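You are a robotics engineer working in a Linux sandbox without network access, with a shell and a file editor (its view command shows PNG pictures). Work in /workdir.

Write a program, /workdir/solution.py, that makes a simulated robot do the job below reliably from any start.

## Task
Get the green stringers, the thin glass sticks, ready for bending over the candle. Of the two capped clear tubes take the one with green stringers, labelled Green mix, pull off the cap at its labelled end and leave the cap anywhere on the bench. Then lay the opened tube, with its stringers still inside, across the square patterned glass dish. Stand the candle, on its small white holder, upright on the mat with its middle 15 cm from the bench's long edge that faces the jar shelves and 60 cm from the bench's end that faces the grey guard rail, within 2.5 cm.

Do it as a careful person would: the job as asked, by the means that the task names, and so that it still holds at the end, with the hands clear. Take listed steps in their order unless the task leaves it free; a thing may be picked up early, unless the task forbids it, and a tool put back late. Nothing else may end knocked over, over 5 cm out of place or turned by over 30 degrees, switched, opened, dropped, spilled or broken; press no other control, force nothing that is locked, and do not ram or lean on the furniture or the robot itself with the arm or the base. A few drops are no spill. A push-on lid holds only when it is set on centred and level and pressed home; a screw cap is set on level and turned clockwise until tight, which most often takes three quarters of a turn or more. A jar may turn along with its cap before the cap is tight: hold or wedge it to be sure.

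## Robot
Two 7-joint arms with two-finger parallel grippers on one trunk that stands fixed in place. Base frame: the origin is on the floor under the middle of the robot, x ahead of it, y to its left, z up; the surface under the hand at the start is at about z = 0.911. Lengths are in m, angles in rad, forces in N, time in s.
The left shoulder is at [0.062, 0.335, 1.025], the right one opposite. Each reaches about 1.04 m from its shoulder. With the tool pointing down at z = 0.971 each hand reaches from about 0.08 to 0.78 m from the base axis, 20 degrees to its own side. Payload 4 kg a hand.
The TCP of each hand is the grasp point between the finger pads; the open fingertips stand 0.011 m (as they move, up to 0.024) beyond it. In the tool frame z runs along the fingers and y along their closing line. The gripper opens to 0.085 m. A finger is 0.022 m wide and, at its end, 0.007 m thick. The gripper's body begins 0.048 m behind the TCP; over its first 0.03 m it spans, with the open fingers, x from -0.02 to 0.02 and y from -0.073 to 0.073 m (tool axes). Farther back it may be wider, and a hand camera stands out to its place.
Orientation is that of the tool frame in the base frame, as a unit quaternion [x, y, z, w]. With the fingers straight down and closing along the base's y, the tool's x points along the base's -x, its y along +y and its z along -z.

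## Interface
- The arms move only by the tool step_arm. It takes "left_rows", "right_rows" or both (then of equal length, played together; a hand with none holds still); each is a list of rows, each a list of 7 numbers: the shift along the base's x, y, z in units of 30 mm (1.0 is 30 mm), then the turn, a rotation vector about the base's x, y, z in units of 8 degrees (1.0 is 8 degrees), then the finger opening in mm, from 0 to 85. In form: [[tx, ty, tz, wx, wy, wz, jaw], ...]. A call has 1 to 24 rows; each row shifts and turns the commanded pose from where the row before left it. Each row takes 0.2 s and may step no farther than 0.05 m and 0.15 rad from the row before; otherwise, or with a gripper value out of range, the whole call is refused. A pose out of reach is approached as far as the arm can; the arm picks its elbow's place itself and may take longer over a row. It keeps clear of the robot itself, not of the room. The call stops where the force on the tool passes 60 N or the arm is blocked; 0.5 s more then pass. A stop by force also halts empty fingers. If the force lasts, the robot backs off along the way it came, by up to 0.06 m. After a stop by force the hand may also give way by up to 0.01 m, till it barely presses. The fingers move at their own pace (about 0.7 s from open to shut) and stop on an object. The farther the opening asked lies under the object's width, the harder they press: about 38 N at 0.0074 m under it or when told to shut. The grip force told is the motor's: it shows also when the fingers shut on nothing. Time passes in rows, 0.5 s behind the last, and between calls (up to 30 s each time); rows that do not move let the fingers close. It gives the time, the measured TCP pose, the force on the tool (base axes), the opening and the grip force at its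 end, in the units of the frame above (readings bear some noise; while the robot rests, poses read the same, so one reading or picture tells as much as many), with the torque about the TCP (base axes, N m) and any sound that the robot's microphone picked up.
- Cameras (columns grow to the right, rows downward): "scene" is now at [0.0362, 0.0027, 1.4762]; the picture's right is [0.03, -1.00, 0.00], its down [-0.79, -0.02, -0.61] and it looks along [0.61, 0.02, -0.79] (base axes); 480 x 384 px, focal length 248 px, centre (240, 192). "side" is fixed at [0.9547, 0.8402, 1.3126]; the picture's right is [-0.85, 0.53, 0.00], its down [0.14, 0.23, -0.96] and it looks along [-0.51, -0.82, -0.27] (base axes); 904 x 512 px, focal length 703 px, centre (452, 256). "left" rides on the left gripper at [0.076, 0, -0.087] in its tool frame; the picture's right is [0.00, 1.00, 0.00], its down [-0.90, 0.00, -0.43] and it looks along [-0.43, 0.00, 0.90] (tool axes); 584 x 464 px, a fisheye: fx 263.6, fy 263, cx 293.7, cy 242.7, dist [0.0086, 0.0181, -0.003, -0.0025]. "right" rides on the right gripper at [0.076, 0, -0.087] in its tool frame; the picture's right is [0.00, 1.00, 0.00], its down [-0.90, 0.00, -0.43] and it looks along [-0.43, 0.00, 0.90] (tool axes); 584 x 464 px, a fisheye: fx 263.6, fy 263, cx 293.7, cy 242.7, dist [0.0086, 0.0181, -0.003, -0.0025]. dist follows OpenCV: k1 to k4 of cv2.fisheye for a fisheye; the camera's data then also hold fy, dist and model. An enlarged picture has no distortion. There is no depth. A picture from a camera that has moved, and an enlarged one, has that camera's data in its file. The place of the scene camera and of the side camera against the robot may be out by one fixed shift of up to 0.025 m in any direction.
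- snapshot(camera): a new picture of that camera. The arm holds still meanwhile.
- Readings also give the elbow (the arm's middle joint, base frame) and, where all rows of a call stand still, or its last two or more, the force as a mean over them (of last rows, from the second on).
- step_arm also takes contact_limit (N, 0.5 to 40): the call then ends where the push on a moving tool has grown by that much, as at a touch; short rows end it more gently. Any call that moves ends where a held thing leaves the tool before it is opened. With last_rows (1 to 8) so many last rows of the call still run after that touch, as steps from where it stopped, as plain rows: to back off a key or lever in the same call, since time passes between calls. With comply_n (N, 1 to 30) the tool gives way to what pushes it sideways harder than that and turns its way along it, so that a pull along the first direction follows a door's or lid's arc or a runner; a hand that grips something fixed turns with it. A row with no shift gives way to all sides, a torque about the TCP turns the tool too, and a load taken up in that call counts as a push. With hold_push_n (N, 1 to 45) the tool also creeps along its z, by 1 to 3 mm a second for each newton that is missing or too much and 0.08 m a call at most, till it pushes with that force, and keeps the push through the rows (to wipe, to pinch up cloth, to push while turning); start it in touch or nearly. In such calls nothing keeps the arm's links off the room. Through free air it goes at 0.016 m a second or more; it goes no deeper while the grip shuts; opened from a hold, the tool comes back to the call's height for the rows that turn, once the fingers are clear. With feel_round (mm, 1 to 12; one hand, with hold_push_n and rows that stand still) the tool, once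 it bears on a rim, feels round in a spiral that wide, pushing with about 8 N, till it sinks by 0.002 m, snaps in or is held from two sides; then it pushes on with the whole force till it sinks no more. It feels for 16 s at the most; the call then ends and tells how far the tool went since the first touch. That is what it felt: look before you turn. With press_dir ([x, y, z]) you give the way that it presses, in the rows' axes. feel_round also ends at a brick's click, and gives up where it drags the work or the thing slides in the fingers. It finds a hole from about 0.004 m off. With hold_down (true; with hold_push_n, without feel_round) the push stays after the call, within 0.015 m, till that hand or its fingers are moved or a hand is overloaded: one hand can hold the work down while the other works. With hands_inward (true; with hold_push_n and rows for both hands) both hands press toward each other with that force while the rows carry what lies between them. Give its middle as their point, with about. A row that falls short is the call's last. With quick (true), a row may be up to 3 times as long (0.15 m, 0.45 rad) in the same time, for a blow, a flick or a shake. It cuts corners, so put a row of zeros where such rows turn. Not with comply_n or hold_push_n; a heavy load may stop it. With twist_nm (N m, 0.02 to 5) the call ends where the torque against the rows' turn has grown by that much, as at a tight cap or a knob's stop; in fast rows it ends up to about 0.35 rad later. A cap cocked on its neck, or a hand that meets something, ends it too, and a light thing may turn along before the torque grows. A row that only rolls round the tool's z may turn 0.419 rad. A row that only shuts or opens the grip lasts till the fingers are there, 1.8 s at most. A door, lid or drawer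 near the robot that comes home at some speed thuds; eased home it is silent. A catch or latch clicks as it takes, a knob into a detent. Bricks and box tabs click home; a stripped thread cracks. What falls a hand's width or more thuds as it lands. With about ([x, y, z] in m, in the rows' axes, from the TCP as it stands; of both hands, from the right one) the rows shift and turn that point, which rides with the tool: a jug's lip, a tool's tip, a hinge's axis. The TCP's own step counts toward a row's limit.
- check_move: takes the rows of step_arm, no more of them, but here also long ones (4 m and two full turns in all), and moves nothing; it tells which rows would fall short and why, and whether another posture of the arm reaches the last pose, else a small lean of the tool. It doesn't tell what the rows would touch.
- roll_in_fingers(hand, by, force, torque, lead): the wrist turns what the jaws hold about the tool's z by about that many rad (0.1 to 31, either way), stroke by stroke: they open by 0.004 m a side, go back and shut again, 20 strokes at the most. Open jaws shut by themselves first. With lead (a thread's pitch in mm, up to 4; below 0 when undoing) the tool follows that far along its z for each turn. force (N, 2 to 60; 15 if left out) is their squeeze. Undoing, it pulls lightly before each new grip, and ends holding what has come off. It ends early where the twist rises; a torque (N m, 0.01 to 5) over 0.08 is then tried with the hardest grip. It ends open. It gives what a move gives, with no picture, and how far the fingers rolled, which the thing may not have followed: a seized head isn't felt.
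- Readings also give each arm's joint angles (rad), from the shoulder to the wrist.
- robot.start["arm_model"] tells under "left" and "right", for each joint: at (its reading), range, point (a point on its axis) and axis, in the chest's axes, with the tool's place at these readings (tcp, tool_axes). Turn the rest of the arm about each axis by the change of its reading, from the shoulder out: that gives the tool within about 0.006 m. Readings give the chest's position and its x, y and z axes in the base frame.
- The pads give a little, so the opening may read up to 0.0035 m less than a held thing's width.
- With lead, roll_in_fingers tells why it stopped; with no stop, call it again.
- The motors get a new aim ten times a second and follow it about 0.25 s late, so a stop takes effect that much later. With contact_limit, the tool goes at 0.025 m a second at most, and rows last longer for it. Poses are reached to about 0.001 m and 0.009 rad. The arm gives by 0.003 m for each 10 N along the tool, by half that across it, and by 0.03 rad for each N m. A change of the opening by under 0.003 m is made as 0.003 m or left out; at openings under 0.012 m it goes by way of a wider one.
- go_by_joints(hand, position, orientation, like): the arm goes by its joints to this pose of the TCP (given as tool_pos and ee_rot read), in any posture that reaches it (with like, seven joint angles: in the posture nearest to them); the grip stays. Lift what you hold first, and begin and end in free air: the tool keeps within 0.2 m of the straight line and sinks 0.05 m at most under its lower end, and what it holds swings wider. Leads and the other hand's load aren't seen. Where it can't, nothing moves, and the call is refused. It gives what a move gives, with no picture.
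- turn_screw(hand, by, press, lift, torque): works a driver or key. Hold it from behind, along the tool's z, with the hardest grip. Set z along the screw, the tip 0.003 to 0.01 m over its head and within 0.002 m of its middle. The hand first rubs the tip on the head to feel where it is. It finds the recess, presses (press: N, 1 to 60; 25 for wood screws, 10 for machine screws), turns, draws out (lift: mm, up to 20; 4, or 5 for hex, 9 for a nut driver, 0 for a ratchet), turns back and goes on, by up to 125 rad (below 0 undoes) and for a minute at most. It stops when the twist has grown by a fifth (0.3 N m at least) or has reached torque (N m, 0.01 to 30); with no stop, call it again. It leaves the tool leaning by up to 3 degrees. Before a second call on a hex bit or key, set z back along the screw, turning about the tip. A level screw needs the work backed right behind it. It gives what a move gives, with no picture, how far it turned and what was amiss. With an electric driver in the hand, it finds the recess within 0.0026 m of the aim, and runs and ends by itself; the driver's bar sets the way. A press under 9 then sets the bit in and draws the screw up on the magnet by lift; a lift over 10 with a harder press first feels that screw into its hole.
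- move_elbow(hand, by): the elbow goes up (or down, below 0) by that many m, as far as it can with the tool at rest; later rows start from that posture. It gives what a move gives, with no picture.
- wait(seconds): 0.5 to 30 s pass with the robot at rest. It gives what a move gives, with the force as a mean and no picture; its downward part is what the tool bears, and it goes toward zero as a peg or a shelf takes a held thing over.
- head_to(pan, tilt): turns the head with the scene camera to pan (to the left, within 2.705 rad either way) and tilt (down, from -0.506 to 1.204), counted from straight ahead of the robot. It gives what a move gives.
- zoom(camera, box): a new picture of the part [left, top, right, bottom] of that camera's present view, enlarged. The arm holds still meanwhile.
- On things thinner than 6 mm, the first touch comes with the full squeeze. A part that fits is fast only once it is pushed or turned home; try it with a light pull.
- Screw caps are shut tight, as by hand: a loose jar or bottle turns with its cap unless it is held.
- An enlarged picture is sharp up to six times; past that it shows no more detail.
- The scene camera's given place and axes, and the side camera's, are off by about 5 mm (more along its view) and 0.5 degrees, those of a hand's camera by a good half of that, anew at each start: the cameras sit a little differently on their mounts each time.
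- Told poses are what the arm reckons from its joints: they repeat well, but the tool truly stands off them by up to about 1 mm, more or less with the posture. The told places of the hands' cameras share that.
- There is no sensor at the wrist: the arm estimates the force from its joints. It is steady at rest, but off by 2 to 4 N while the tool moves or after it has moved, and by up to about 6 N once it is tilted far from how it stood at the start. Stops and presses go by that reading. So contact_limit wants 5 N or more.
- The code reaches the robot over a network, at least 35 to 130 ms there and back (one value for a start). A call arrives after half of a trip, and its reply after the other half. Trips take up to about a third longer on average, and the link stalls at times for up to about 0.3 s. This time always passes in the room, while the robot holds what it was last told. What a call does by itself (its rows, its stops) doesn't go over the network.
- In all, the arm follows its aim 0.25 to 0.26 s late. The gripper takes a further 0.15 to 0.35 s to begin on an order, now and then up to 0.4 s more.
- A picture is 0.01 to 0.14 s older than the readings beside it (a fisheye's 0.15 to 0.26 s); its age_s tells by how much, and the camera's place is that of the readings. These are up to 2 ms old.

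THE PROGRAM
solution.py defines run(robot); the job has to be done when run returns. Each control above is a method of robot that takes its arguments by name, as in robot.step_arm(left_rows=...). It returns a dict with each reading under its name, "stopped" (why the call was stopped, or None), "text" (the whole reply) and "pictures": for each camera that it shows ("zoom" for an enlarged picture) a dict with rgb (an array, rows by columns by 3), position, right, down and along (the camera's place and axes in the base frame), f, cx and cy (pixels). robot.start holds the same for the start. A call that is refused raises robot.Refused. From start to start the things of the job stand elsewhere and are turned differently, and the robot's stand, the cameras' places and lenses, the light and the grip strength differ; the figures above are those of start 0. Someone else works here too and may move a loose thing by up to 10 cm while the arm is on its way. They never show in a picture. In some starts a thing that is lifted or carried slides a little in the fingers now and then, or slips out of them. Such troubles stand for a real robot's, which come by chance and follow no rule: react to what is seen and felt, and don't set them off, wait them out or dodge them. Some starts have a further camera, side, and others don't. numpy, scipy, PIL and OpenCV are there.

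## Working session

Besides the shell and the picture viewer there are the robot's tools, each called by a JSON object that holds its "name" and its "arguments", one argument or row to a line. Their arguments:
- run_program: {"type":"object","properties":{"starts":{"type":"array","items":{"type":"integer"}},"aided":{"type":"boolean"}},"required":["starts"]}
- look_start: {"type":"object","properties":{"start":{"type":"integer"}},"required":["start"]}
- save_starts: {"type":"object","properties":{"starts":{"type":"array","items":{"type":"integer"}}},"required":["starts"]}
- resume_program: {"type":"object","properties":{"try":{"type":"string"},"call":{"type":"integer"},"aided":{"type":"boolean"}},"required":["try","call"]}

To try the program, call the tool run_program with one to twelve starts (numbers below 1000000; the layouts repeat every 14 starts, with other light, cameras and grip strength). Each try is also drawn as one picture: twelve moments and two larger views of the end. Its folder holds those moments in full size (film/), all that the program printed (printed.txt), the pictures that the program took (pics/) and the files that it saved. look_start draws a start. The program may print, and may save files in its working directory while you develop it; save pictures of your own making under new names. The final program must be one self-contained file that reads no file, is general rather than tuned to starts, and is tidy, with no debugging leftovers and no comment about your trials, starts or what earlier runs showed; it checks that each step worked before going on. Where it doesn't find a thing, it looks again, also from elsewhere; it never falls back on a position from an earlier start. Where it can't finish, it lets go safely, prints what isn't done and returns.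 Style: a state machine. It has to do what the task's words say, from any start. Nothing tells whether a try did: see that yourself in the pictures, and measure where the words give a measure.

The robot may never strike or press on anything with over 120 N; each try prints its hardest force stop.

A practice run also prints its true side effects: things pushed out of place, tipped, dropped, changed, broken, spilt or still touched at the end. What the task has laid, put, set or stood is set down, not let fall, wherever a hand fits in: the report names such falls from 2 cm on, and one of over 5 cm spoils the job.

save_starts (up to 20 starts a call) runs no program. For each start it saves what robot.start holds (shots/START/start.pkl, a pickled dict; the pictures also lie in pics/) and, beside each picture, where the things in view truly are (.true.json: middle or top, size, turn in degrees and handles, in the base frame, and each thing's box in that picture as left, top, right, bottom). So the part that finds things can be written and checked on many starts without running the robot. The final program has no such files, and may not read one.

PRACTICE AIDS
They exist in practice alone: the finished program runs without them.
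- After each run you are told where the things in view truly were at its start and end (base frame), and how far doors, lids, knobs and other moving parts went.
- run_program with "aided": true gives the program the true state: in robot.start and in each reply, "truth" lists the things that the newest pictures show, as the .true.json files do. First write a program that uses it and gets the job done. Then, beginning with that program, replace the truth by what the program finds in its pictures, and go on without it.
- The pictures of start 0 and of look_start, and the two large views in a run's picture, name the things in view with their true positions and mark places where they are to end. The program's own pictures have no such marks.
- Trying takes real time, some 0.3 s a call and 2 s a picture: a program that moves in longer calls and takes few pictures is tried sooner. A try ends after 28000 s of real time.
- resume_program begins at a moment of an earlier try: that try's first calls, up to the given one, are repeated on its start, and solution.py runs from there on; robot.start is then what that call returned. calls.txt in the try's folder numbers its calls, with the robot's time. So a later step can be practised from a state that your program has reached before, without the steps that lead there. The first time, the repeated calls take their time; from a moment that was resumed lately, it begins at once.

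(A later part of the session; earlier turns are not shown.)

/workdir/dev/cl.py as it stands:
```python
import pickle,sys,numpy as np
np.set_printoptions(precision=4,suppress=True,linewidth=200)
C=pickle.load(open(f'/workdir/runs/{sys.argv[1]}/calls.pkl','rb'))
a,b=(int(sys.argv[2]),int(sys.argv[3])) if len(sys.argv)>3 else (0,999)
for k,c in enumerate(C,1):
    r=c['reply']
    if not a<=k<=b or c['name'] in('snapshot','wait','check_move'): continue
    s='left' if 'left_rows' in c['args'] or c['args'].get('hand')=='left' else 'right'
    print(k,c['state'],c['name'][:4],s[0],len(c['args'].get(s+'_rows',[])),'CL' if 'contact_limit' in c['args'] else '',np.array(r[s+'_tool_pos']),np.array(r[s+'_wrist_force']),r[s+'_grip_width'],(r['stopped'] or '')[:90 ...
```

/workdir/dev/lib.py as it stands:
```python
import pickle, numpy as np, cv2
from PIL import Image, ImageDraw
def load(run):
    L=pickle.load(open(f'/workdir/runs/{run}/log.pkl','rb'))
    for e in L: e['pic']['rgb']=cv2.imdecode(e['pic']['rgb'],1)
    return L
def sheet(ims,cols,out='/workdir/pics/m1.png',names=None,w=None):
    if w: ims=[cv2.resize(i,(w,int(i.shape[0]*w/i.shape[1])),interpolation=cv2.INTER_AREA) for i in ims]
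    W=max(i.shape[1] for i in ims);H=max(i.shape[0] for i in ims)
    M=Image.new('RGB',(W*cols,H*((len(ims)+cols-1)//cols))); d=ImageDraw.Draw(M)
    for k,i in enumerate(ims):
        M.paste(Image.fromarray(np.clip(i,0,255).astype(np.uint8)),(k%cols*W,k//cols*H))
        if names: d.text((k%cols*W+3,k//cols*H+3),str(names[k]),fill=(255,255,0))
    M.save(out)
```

{"name": "run_program", "arguments": {
  "starts": [11,13,22,29,102,117],
  "aided": true
}}

```text
start 11: the program ran to its end; ended at 195 s after 127 calls; force stops 0; side effects: none; picture: runs/015_start11/film.png
truly, at the start (base frame, m): stringer tube middle [0.458, -0.226, 0.921], turned 69.0 degrees; fused glass dish middle [0.402, 0.252, 0.923], turned -63.0 degrees; kiln post middle [0.474, 0.05, 0.92], turned 87.0 degrees; mesh mat top [0.5, 0.01, 0.911], turned 90.0 degrees; stringer bundle middle [0.456, -0.225, 0.92], turned 69.0 degrees; stringer tube middle [0.468, -0.258, 0.921], turned 70.0 degrees; stringer section middle [0.362, 0.144, 0.912], turned to 0.0 degrees (shut 0.0, open 135.0); stringer section middle [0.33, 0.149, 0.912], turned to 0.0 degrees (shut 0.0, open 135.0); stringer bundle middle [0.466, -0.258, 0.92], turned 70.0 degrees; stringer section middle [0.415, -0.157, 0.914], turned to -0.0 degrees (shut 0.0, open 135.0); candle middle [0.474, 0.052, 0.968], turned 90.0 degrees; stringer section middle [0.419, -0.153, 0.914], turned to -0.0 degrees (shut 0.0, open 135.0); stringer section middle [0.394, 0.139, 0.912], turned to -0.0 degrees (shut 0.0, open 135.0); stringer section middle [0.401, -0.147, 0.914], turned to 0.0 degrees (shut 0.0, open 135.0); stringer section middle [0.384, -0.137, 0.914], turned to -0.0 degrees (shut 0.0, open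 135.0); stringer section middle [0.361, -0.112, 0.912], turned to -0.0 degrees (shut 0.0, open 135.0)
truly, at the end (base frame, m): stringer tube middle [0.403, 0.254, 0.934], turned 117.0 degrees; fused glass dish middle [0.402, 0.252, 0.923], turned -63.0 degrees; kiln post middle [0.371, 0.028, 0.92], turned 87.0 degrees; mesh mat top [0.5, 0.01, 0.911], turned 90.0 degrees; tube cap middle [0.534, -0.435, 0.915], turned -65.0 degrees; tube cap middle [0.621, -0.372, 0.916], turned 90.0 degrees; tube cap middle [0.674, -0.335, 0.921], turned 70.0 degrees; stringer bundle middle [0.403, 0.253, 0.933], turned 117.0 degrees; stringer tube middle [0.658, -0.269, 0.919], turned -116.0 degrees; stringer section middle [0.7, -0.289, 0.915], turned to 0.0 degrees (shut 0.0, open 135.0); stringer section middle [0.665, -0.272, 0.915], turned to 0.0 degrees (shut 0.0, open 135.0); stringer section middle [0.687, -0.28, 0.914], turned to 0.0 degrees (shut 0.0, open 135.0); stringer section middle [0.652, -0.263, 0.914], turned to 0.0 degrees (shut 0.0, open 135.0); stringer section middle [0.735, -0.306, 0.915], turned to 0.0 degrees (shut 0.0, open 135.0); stringer section middle [0.722, -0.296, 0.915], turned to 0.0 degrees (shut 0.0, open 135.0); stringer section middle [0.63, -0.255, 0.915], turned to 0.0 degrees (shut 0.0, open 135.0)
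truly, parts that move: stringer section turns from 0 (shut) to 135 (open) degrees: 0 at the start, 0 to 0 on the way, 0 at the end; stringer section turns from 0 (shut) to 135 (open) degrees: 0 at the start, 0 to 0 on the way, 0 at the end; stringer section turns from 0 (shut) to 135 (open) degrees: -0 at the start, -0 to -0 on the way, -0 at the end; stringer section turns from 0 (shut) to 135 (open) degrees: -0 at the start, -0 to -0 on the way, -0 at the end; stringer section turns from 0 (shut) to 135 (open) degrees: -0 at the start, -0 to -0 on the way, -0 at the end; stringer section turns from 0 (shut) to 135 (open) degrees: 0 at the start, 0 to 0 on the way, 0 at the end; stringer section turns from 0 (shut) to 135 (open) degrees: -0 at the start, -0 to -0 on the way, -0 at the end; stringer section turns from 0 (shut) to 135 (open) degrees: -0 at the start, -0 to -0 on the way, -0 at the end
The job is done.
survey take_tube present_tube pull_cap put_cap lay_tube take_candle stand_candle survey

start 13: the program ran to its end; ended at 254 s after 157 calls; force stops 0; side effects: none; picture: runs/015_start13/film.png
truly, at the start (base frame, m): stringer tube middle [0.458, -0.226, 0.921], turned 69.0 degrees; fused glass dish middle [0.36, 0.266, 0.923], turned 72.0 degrees; kiln post middle [0.474, 0.05, 0.92], turned 87.0 degrees; mesh mat top [0.5, 0.01, 0.911], turned 90.0 degrees; stringer tube middle [0.467, -0.258, 0.921], turned 70.0 degrees; candle middle [0.474, 0.052, 0.968], turned 90.0 degrees; stringer bundle middle [0.456, -0.226, 0.92], turned 69.0 degrees; stringer section middle [0.362, 0.144, 0.912], turned to 0.0 degrees (shut 0.0, open 135.0); stringer section middle [0.33, 0.149, 0.912], turned to 0.0 degrees (shut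 0.0, open 135.0); stringer bundle middle [0.466, -0.258, 0.92], turned 70.0 degrees; stringer section middle [0.394, 0.139, 0.912], turned to -0.0 degrees (shut 0.0, open 135.0); stringer section middle [0.401, -0.147, 0.914], turned to 0.0 degrees (shut 0.0, open 135.0); stringer section middle [0.384, -0.137, 0.914], turned to -0.0 degrees (shut 0.0, open 135.0); stringer section middle [0.489, -0.187, 0.915], turned to -0.0 degrees (shut 0.0, open 135.0); stringer section middle [0.361, -0.112, 0.912], turned to -0.0 degrees (shut 0.0, open 135.0); stringer section middle [0.368, -0.109, 0.912], turned to 0.0 degrees (shut 0.0, open 135.0)
truly, at the end (base frame, m): stringer tube middle [0.361, 0.266, 0.934], turned -18.0 degrees; fused glass dish middle [0.36, 0.266, 0.923], turned 72.0 degrees; kiln post middle [0.373, 0.022, 0.92], turned 87.0 degrees; mesh mat top [0.5, 0.01, 0.911], turned 90.0 degrees; tube cap middle [0.535, -0.428, 0.915], turned -67.0 degrees; tube cap middle [0.621, -0.373, 0.916], turned 90.0 degrees; tube cap middle [0.674, -0.335, 0.921], turned 70.0 degrees; stringer tube middle [0.658, -0.27, 0.919], turned -116.0 degrees; stringer section middle [0.7, -0.289, 0.915], turned to 0.0 degrees (shut 0.0, open 135.0); stringer section middle [0.665, -0.272, 0.915], turned to 0.0 degrees (shut 0.0, open 135.0); stringer bundle middle [0.36, 0.266, 0.933], turned -18.0 degrees; stringer section middle [0.687, -0.28, 0.914], turned to 0.0 degrees (shut 0.0, open 135.0); stringer section middle [0.735, -0.306, 0.915], turned to 0.0 degrees (shut 0.0, open 135.0); stringer section middle [0.722, -0.297, 0.915], turned to 0.0 degrees (shut 0.0, open 135.0); stringer section middle [0.652, -0.263, 0.914], turned to 0.0 degrees (shut 0.0, open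 135.0); stringer section middle [0.63, -0.255, 0.915], turned to 0.0 degrees (shut 0.0, open 135.0)
truly, parts that move: stringer section turns from 0 (shut) to 135 (open) degrees: 0 at the start, 0 to 0 on the way, 0 at the end; stringer section turns from 0 (shut) to 135 (open) degrees: 0 at the start, 0 to 0 on the way, 0 at the end; stringer section turns from 0 (shut) to 135 (open) degrees: -0 at the start, -0 to -0 on the way, -0 at the end; stringer section turns from 0 (shut) to 135 (open) degrees: 0 at the start, 0 to 0 on the way, 0 at the end; stringer section turns from 0 (shut) to 135 (open) degrees: -0 at the start, -0 to -0 on the way, -0 at the end; stringer section turns from 0 (shut) to 135 (open) degrees: -0 at the start, -0 to -0 on the way, -0 at the end; stringer section turns from 0 (shut) to 135 (open) degrees: -0 at the start, -0 to -0 on the way, -0 at the end; stringer section turns from 0 (shut) to 135 (open) degrees: 0 at the start, 0 to 0 on the way, 0 at the end
The job is done.
survey take_tube present_tube pull_cap put_cap lay_tube take_candle stand_candle survey

start 22: the program ran to its end; ended at 233 s after 151 calls; force stops 0; side effects: none; picture: runs/015_start22/film.png
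truly, at the start (base frame, m): stringer tube middle [0.508, -0.276, 0.921], turned 69.0 degrees; fused glass dish middle [0.499, 0.271, 0.923], turned 82.0 degrees; kiln post middle [0.524, 0.0, 0.92], turned 87.0 degrees; mesh mat top [0.55, -0.04, 0.911], turned 90.0 degrees; stringer section middle [0.38, 0.099, 0.912], turned to 0.0 degrees (shut 0.0, open 135.0); stringer bundle middle [0.506, -0.275, 0.92], turned 69.0 degrees; stringer tube middle [0.518, -0.308, 0.921], turned 70.0 degrees; stringer bundle middle [0.516, -0.307, 0.92], turned 70.0 degrees; candle middle [0.524, 0.002, 0.968], turned 90.0 degrees; tweezers middle [0.457, -0.114, 0.912], turned -6.0 degrees; tweezers arm middle [0.469, -0.115, 0.916], turned to -0.0 degrees (shut 0.0, open 4.0); glass tile middle [0.671, 0.101, 0.915], turned 110.0 degrees; tube cap middle [0.671, -0.422, 0.916], turned 90.0 degrees; glass tile middle [0.7, 0.119, 0.915], turned 125.0 degrees; tube cap middle [0.713, -0.357, 0.921], turned 69.0 degrees; stringer tube middle [0.708, -0.319, 0.919], turned -116.0 degrees
truly, at the end (base frame, m): stringer tube middle [0.5, 0.27, 0.934], turned 82.0 degrees; fused glass dish middle [0.499, 0.271, 0.923], turned 82.0 degrees; kiln post middle [0.421, -0.025, 0.92], turned 87.0 degrees; mesh mat top [0.55, -0.04, 0.911], turned 90.0 degrees; tube cap middle [0.514, -0.473, 0.915], turned -65.0 degrees; tube cap middle [0.671, -0.422, 0.916], turned 90.0 degrees; tube cap middle [0.724, -0.385, 0.921], turned 70.0 degrees; stringer bundle middle [0.499, 0.27, 0.933], turned 82.0 degrees; stringer bundle middle [0.516, -0.309, 0.92], turned 70.0 degrees; stringer tube middle [0.517, -0.309, 0.921], turned 70.0 degrees; stringer tube middle [0.708, -0.319, 0.919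], turned -116.0 degrees
truly, parts that move: stringer section turns from 0 (shut) to 135 (open) degrees: 0 at the start, 0 to 0 on the way, 0 at the end; tweezers arm turns from 0 (shut) to 4 (open) degrees: -0 at the start, -0 to -0 on the way, -0 at the end; stringer section turns from 0 (shut) to 135 (open) degrees: 0 at the start, 0 to 0 on the way, 0 at the end; stringer section turns from 0 (shut) to 135 (open) degrees: -0 at the start, -0 to -0 on the way, -0 at the end; stringer section turns from 0 (shut) to 135 (open) degrees: -0 at the start, -0 to -0 on the way, -0 at the end; stringer section turns from 0 (shut) to 135 (open) degrees: -0 at the start, -0 to -0 on the way, -0 at the end; stringer section turns from 0 (shut) to 135 (open) degrees: -0 at the start, -0 to -0 on the way, -0 at the end; stringer section turns from 0 (shut) to 135 (open) degrees: 0 at the start, 0 to 0 on the way, 0 at the end
take_candle: the candle is not in front of the fingers
The job is done.
survey take_tube present_tube pull_cap put_cap lay_tube take_candle recover survey take_candle stand_candle survey

start 29: the program ran to its end; ended at 268 s after 160 calls; force stops 0; side effects: none; picture: runs/015_start29/film.png
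truly, at the start (base frame, m): stringer tube middle [0.508, -0.226, 0.921], turned 69.0 degrees; fused glass dish middle [0.477, 0.306, 0.923], turned -79.0 degrees; kiln post middle [0.524, 0.05, 0.92], turned 87.0 degrees; mesh mat top [0.55, 0.01, 0.911], turned 90.0 degrees; stringer section middle [0.38, 0.149, 0.912], turned to 0.0 degrees (shut 0.0, open 135.0); candle middle [0.524, 0.052, 0.968], turned 90.0 degrees; stringer tube middle [0.518, -0.258, 0.921], turned 70.0 degrees; stringer bundle middle [0.506, -0.225, 0.92], turned 69.0 degrees; stringer section middle [0.434, -0.137, 0.914], turned to -0.0 degrees (shut 0.0, open 135.0); stringer section middle [0.469, -0.153, 0.914], turned to -0.0 degrees (shut 0.0, open 135.0); stringer bundle middle [0.516, -0.257, 0.92], turned 70.0 degrees; stringer section middle [0.491, -0.161, 0.914], turned to 0.0 degrees (shut 0.0, open 135.0); stringer section middle [0.447, -0.13, 0.912], turned to -0.0 degrees (shut 0.0, open 135.0); stringer section middle [0.504, -0.17, 0.914], turned to -0.0 degrees (shut 0.0, open 135.0); stringer section middle [0.411, -0.112, 0.912], turned to -0.0 degrees (shut 0.0, open 135.0); stringer section middle [0.418, -0.109, 0.912], turned to 0.0 degrees (shut 0.0, open 135.0)
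truly, at the end (base frame, m): stringer tube middle [0.479, 0.307, 0.934], turned 102.0 degrees; fused glass dish middle [0.477, 0.306, 0.923], turned -79.0 degrees; kiln post middle [0.524, 0.05, 0.92], turned 87.0 degrees; mesh mat top [0.55, 0.01, 0.911], turned 90.0 degrees; tube cap middle [0.547, -0.428, 0.915], turned -67.0 degrees; stringer bundle middle [0.479, 0.307, 0.933], turned 102.0 degrees; tube cap middle [0.671, -0.372, 0.916], turned 90.0 degrees; tube cap middle [0.724, -0.335, 0.921], turned 70.0 degrees; stringer bundle middle [0.516, -0.257, 0.92], turned 70.0 degrees; stringer tube middle [0.518, -0.258, 0.921], turned 70.0 degrees; stringer tube middle [0.708, -0.269, 0.919], turned -116.0 degrees; stringer section middle [0.768, -0.299, 0.915], turned to 0.0 degrees (shut 0.0, open 135.0); stringer section middle [0.802, -0.316, 0.915], turned to 0.0 degrees (shut 0.0, open 135.0); stringer section middle [0.817, -0.326, 0.915], turned to -0.0 degrees (shut 0.0, open 135.0); stringer section middle [0.842, -0.33, 0.915], turned to 0.0 degrees (shut 0.0, open 135.0); stringer section middle [0.85, -0.34, 0.914], turned to -0.0 degrees (shut 0.0, open 135.0)
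truly, parts that move: stringer section turns from 0 (shut) to 135 (open) degrees: 0 at the start, 0 to 0 on the way, 0 at the end; stringer section turns from 0 (shut) to 135 (open) degrees: -0 at the start, -0 to -0 on the way, -0 at the end; stringer section turns from 0 (shut) to 135 (open) degrees: -0 at the start, -0 to -0 on the way, -0 at the end; stringer section turns from 0 (shut) to 135 (open) degrees: 0 at the start, 0 to 0 on the way, 0 at the end; stringer section turns from 0 (shut) to 135 (open) degrees: -0 at the start, -0 to -0 on the way, -0 at the end; stringer section turns from 0 (shut) to 135 (open) degrees: -0 at the start, -0 to -0 on the way, -0 at the end; stringer section turns from 0 (shut) to 135 (open) degrees: -0 at the start, -0 to -0 on the way, -0 at the end; stringer section turns from 0 (shut) to 135 (open) degrees: 0 at the start, 0 to 0 on the way, 0 at the end
stand_candle: the candle did not meet the mat
survey: not found: candle
The job is done.
survey take_tube present_tube pull_cap put_cap lay_tube take_candle stand_candle recover survey recover survey

start 102: the program ran to its end; ended at 189 s after 123 calls; force stops 0; side effects: none; picture: runs/015_start102/film.png
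truly, at the start (base frame, m): stringer tube middle [0.508, -0.226, 0.921], turned 69.0 degrees; fused glass dish middle [0.423, 0.284, 0.923], turned -90.0 degrees; kiln post middle [0.524, 0.05, 0.92], turned 87.0 degrees; mesh mat top [0.55, 0.01, 0.911], turned 90.0 degrees; stringer section middle [0.38, 0.149, 0.912], turned to 0.0 degrees (shut 0.0, open 135.0); stringer tube middle [0.518, -0.258, 0.921], turned 70.0 degrees; candle middle [0.524, 0.052, 0.968], turned 90.0 degrees; stringer bundle middle [0.506, -0.225, 0.92], turned 69.0 degrees; stringer bundle middle [0.516, -0.257, 0.92], turned 70.0 degrees; stringer section middle [0.382, -0.092, 0.912], turned to 0.0 degrees (shut 0.0, open 135.0); tweezers middle [0.457, -0.064, 0.912], turned -6.0 degrees; stringer section middle [0.574, -0.204, 0.915], turned to -0.0 degrees (shut 0.0, open 135.0); tweezers arm middle [0.469, -0.065, 0.916], turned to -0.0 degrees (shut 0.0, open 4.0); thick glass stringer middle [0.61, -0.221, 0.915], turned 154.0 degrees; stringer section middle [0.626, -0.217, 0.912], turned to -0.0 degrees (shut 0.0, open 135.0); stringer section middle [0.631, -0.229, 0.914], turned to -0.0 degrees (shut 0.0, open 135.0)
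truly, at the end (base frame, m): stringer tube middle [0.424, 0.284, 0.934], turned 91.0 degrees; fused glass dish middle [0.423, 0.284, 0.923], turned -90.0 degrees; kiln post middle [0.424, 0.026, 0.92], turned 87.0 degrees; mesh mat top [0.55, 0.01, 0.911], turned 90.0 degrees; tube cap middle [0.545, -0.428, 0.915], turned -66.0 degrees; tube cap middle [0.671, -0.372, 0.916], turned 90.0 degrees; stringer bundle middle [0.424, 0.284, 0.933], turned 91.0 degrees; tube cap middle [0.724, -0.335, 0.921], turned 70.0 degrees; stringer bundle middle [0.516, -0.258, 0.92], turned 70.0 degrees; stringer tube middle [0.518, -0.258, 0.921], turned 70.0 degrees; stringer tube middle [0.708, -0.269, 0.919], turned -116.0 degrees; stringer section middle [0.68, -0.255, 0.915], turned to 0.0 degrees (shut 0.0, open 135.0); stringer section middle [0.715, -0.272, 0.915], turned to 0.0 degrees (shut 0.0, open 135.0); stringer section middle [0.702, -0.263, 0.914], turned to 0.0 degrees (shut 0.0, open 135.0); thick glass stringer middle [0.667, -0.246, 0.914], turned 154.0 degrees; stringer section middle [0.737, -0.28, 0.914], turned to 0.0 degrees (shut 0.0, open 135.0)
truly, parts that move: stringer section turns from 0 (shut) to 135 (open) degrees: 0 at the start, 0 to 0 on the way, 0 at the end; stringer section turns from 0 (shut) to 135 (open) degrees: 0 at the start, 0 to 0 on the way, 0 at the end; stringer section turns from 0 (shut) to 135 (open) degrees: -0 at the start, -0 to -0 on the way, -0 at the end; tweezers arm turns from 0 (shut) to 4 (open) degrees: -0 at the start, -0 to -0 on the way, -0 at the end; stringer section turns from 0 (shut) to 135 (open) degrees: -0 at the start, -0 to -0 on the way, -0 at the end; stringer section turns from 0 (shut) to 135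 (open) degrees: -0 at the start, -0 to -0 on the way, -0 at the end; stringer section turns from 0 (shut) to 135 (open) degrees: 0 at the start, 0 to 0 on the way, 0 at the end; stringer section turns from 0 (shut) to 135 (open) degrees: -0 at the start, -0 to -0 on the way, -0 at the end
The job is done.
survey take_tube present_tube pull_cap put_cap lay_tube take_candle stand_candle survey

start 117: the program ran to its end; ended at 196 s after 123 calls; force stops 0; side effects: none; picture: runs/015_start117/film.png
truly, at the start (base frame, m): stringer tube middle [0.458, -0.226, 0.921], turned 69.0 degrees; fused glass dish middle [0.478, 0.27, 0.923], turned 1.0 degrees; kiln post middle [0.474, 0.05, 0.92], turned 87.0 degrees; mesh mat top [0.5, 0.01, 0.911], turned 90.0 degrees; candle middle [0.474, 0.052, 0.968], turned 90.0 degrees; tweezers middle [0.407, -0.064, 0.912], turned -6.0 degrees; tweezers arm middle [0.419, -0.065, 0.916], turned to -0.0 degrees (shut 0.0, open 4.0); stringer section middle [0.384, -0.137, 0.914], turned to -0.0 degrees (shut 0.0, open 135.0); stringer section middle [0.325, -0.095, 0.912], turned to -0.0 degrees (shut 0.0, open 135.0); stringer section middle [0.332, -0.092, 0.912], turned to 0.0 degrees (shut 0.0, open 135.0); stringer section middle [0.415, -0.157, 0.914], turned to -0.0 degrees (shut 0.0, open 135.0); stringer bundle middle [0.456, -0.226, 0.92], turned 69.0 degrees; stringer tube middle [0.467, -0.258, 0.921], turned 70.0 degrees; stringer bundle middle [0.466, -0.258, 0.92], turned 70.0 degrees; glass tile middle [0.621, 0.151, 0.915], turned 110.0 degrees; glass tile middle [0.65, 0.168, 0.915], turned 125.0 degrees
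truly, at the end (base frame, m): stringer tube middle [0.479, 0.269, 0.934], turned 92.0 degrees; fused glass dish middle [0.478, 0.27, 0.923], turned 1.0 degrees; kiln post middle [0.372, 0.029, 0.92], turned 81.0 degrees; mesh mat top [0.5, 0.01, 0.911], turned 90.0 degrees; tube cap middle [0.537, -0.435, 0.915], turned -67.0 degrees; tube cap middle [0.621, -0.373, 0.916], turned 90.0 degrees; tube cap middle [0.674, -0.335, 0.921], turned 70.0 degrees; stringer bundle middle [0.479, 0.269, 0.933], turned 92.0 degrees; stringer tube middle [0.658, -0.27, 0.919], turned -116.0 degrees; stringer section middle [0.696, -0.292, 0.915], turned to 0.0 degrees (shut 0.0, open 135.0); stringer section middle [0.661, -0.276, 0.914], turned to 0.0 degrees (shut 0.0, open 135.0); stringer section middle [0.682, -0.283, 0.915], turned to 0.0 degrees (shut 0.0, open 135.0); stringer section middle [0.7, -0.289, 0.915], turned to 0.0 degrees (shut 0.0, open 135.0); stringer section middle [0.717, -0.3, 0.915], turned to 0.0 degrees (shut 0.0, open 135.0); stringer section middle [0.665, -0.272, 0.915], turned to 0.0 degrees (shut 0.0, open 135.0); stringer section middle [0.732, -0.309, 0.915], turned to 0.0 degrees (shut 0.0, open 135.0)
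truly, parts that move: tweezers arm turns from 0 (shut) to 4 (open) degrees: -0 at the start, -0 to -0 on the way, -0 at the end; stringer section turns from 0 (shut) to 135 (open) degrees: -0 at the start, -0 to -0 on the way, -0 at the end; stringer section turns from 0 (shut) to 135 (open) degrees: -0 at the start, -0 to -0 on the way, -0 at the end; stringer section turns from 0 (shut) to 135 (open) degrees: 0 at the start, 0 to 0 on the way, 0 at the end; stringer section turns from 0 (shut) to 135 (open) degrees: -0 at the start, -0 to -0 on the way, -0 at the end; stringer section turns from 0 (shut) to 135 (open) degrees: -0 at the start, -0 to -0 on the way, -0 at the end; stringer section turns from 0 (shut) to 135 (open) degrees: -0 at the start, -0 to -0 on the way, -0 at the end; stringer section turns from 0 (shut) to 135 (open) degrees: -0 at the start, -0 to -0 on the way, -0 at the end
The job is done.
survey take_tube present_tube pull_cap put_cap lay_tube take_candle stand_candle survey
```

View /workdir/runs/015_start29/film.png

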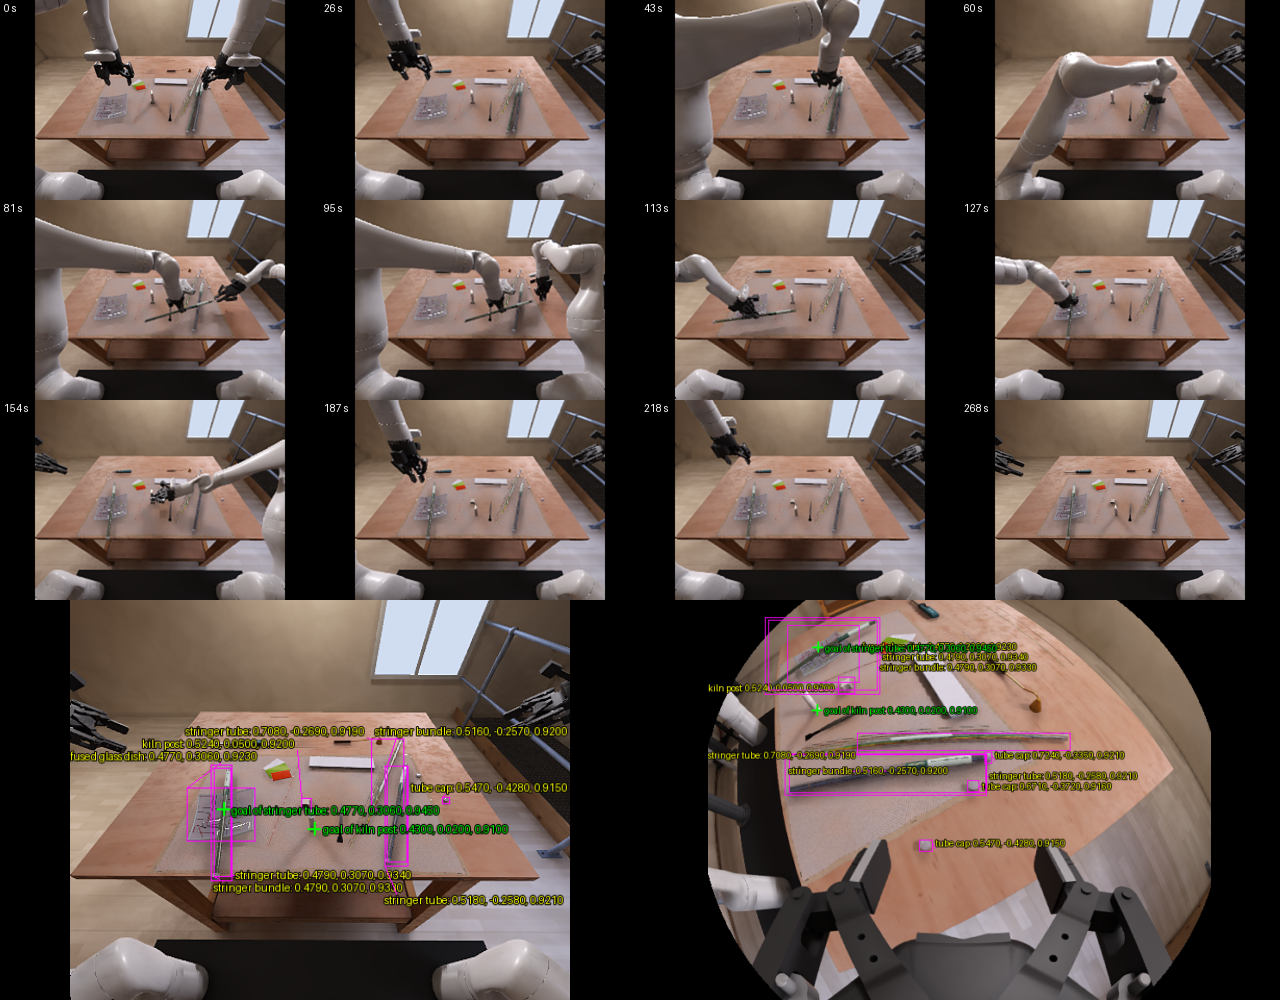

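```bash
cd /workdir && python3 dev/cl.py 015_start29 | grep -E "take_candle|stand_candle|recover" | head -20; for r in 015_start117 015_start102; do python3 dev/cl.py $r | grep -E "take_candle|stand_candle" | tail -8; done; python3 - <<'EOF'
import sys; sys.path.insert(0,'dev')
from lib import *
for run in('015_start29','015_start117'):
  L=load(run)
  for k,e in enumerate(L):
    if k>22: print(k,e['tag'],[(t['name'],t['centre'],t['size'],t['tilt'],t['foot_top_z']) for t in e['truth'] if t['name'] in('candle','kiln post')]) if k%4==0 else 0
EOF
```

```text
90 take_candle step r 10  [ 0.5555 -0.1605  1.0941] [ 0.6 -0.2 -0.7] 0.0498 
93 take_candle step r 3  [ 0.5109 -0.0961  1.044 ] [ 0.9 -1.  -1.7] 0.0498 
96 take_candle step r 3  [ 0.5168 -0.0202  0.9658] [-0.4 -1.   0.9] 0.0498 
99 take_candle step r 7  [0.5233 0.0409 0.9546] [-0.3 -1.5 -0.8] 0.0498 
100 take_candle step r 1  [0.5221 0.042  0.9551] [-0.5 -1.3 -1.2] 0.0171 
101 stand_candle step r 2  [0.5221 0.0413 0.9627] [ 0.1 -1.  -2.4] 0.0171 
102 stand_candle step r 11  [0.4229 0.0149 0.9634] [-1.3 -0.7 -0.5] 0.0171 
103 stand_candle step r 7 CL [0.4225 0.0151 0.9485] [-0.7 -0.3  0.6] 0.0171 
104 recover step r 15 CL [0.4224 0.0146 0.9359] [-0.2  0.3  0.7] 0.0171 stopped in row 7 (right hand): the force on the tool changed by as much as was asked; the 
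105 recover step r 1  [0.4224 0.0147 0.9359] [-0.2  0.7  0.2] 0.0296 
106 recover step r 13  [ 0.4165 -0.0482  1.1212] [ 1.4  0.8 -1.6] 0.0296 
99 take_candle step r 7  [0.473  0.0398 0.9547] [ 2.7 -1.8  1.5] 0.0496 
100 take_candle step r 1  [0.4729 0.0395 0.9548] [ 2.9 -1.8  1.5] 0.0171 
101 stand_candle step r 2  [0.473  0.0405 0.9627] [ 3.5 -0.6  0.6] 0.0171 
102 stand_candle step r 11  [0.371  0.0168 0.9627] [5.7 0.5 1.7] 0.0171 
103 stand_candle step r 7 CL [0.3701 0.0165 0.9629] [4.2 0.  2. ] 0.0171 stopped in row 3 (right hand): the force on the tool changed by as much as was asked; the 
104 stand_candle step r 1  [0.3703 0.0169 0.9629] [4.6 0.3 1.3] 0.0508 
105 stand_candle step r 6  [ 0.3652 -0.0436  0.9727] [4.2 0.7 0.6] 0.0508 
106 stand_candle step r 11  [ 0.3593 -0.1065  1.1213] [ 4.1 -0.1 -0.4] 0.0508 
99 take_candle step r 7  [0.5233 0.0411 0.9548] [-1.9 -0.1  3.6] 0.0496 
100 take_candle step r 1  [0.5233 0.041  0.955 ] [-2.  -0.3  3.3] 0.0171 
101 stand_candle step r 2  [0.523  0.041  0.9626] [-2.6 -0.1  3.4] 0.0171 
102 stand_candle step r 11  [0.4226 0.0166 0.9628] [-2.   0.9  3.8] 0.0171 
103 stand_candle step r 7 CL [0.4227 0.0163 0.955 ] [-1.9  0.2  4.1] 0.0171 stopped in row 6 (right hand): the force on the tool changed by as much as was asked; the 
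104 stand_candle step r 1  [0.4227 0.0163 0.9549] [-2.   0.5  3.5] 0.0496 
105 stand_candle step r 6  [ 0.4171 -0.0437  0.9654] [-1.   0.7  3.2] 0.0496 
106 stand_candle step r 11  [ 0.4115 -0.1067  1.1213] [-1.9  0.2  3.1] 0.0496 
24 take_candle [('kiln post', [0.524, 0.05, 0.92], [0.028, 0.028, 0.019], 0, [0.911, 0.93])]
28 survey [('kiln post', [0.524, 0.05, 0.92], [0.028, 0.028, 0.019], 0, [0.911, 0.93])]
32 survey [('kiln post', [0.524, 0.05, 0.92], [0.028, 0.028, 0.019], 0, [0.911, 0.93]), ('candle', [0.423, 0.026, 0.949], [0.021, 0.017, 0.076], 0, [0.911, 0.987])]
36 survey [('kiln post', [0.524, 0.05, 0.92], [0.028, 0.028, 0.019], 0, [0.911, 0.93]), ('candle', [0.423, 0.026, 0.949], [0.021, 0.017, 0.076], 0, [0.911, 0.987])]
40 survey [('kiln post', [0.524, 0.05, 0.92], [0.028, 0.028, 0.019], 0, [0.911, 0.93])]
24 take_candle [('kiln post', [0.474, 0.05, 0.92], [0.028, 0.028, 0.019], 0, [0.911, 0.93])]
28 survey [('kiln post', [0.372, 0.029, 0.92], [0.028, 0.028, 0.019], 0, [0.911, 0.93])]
```

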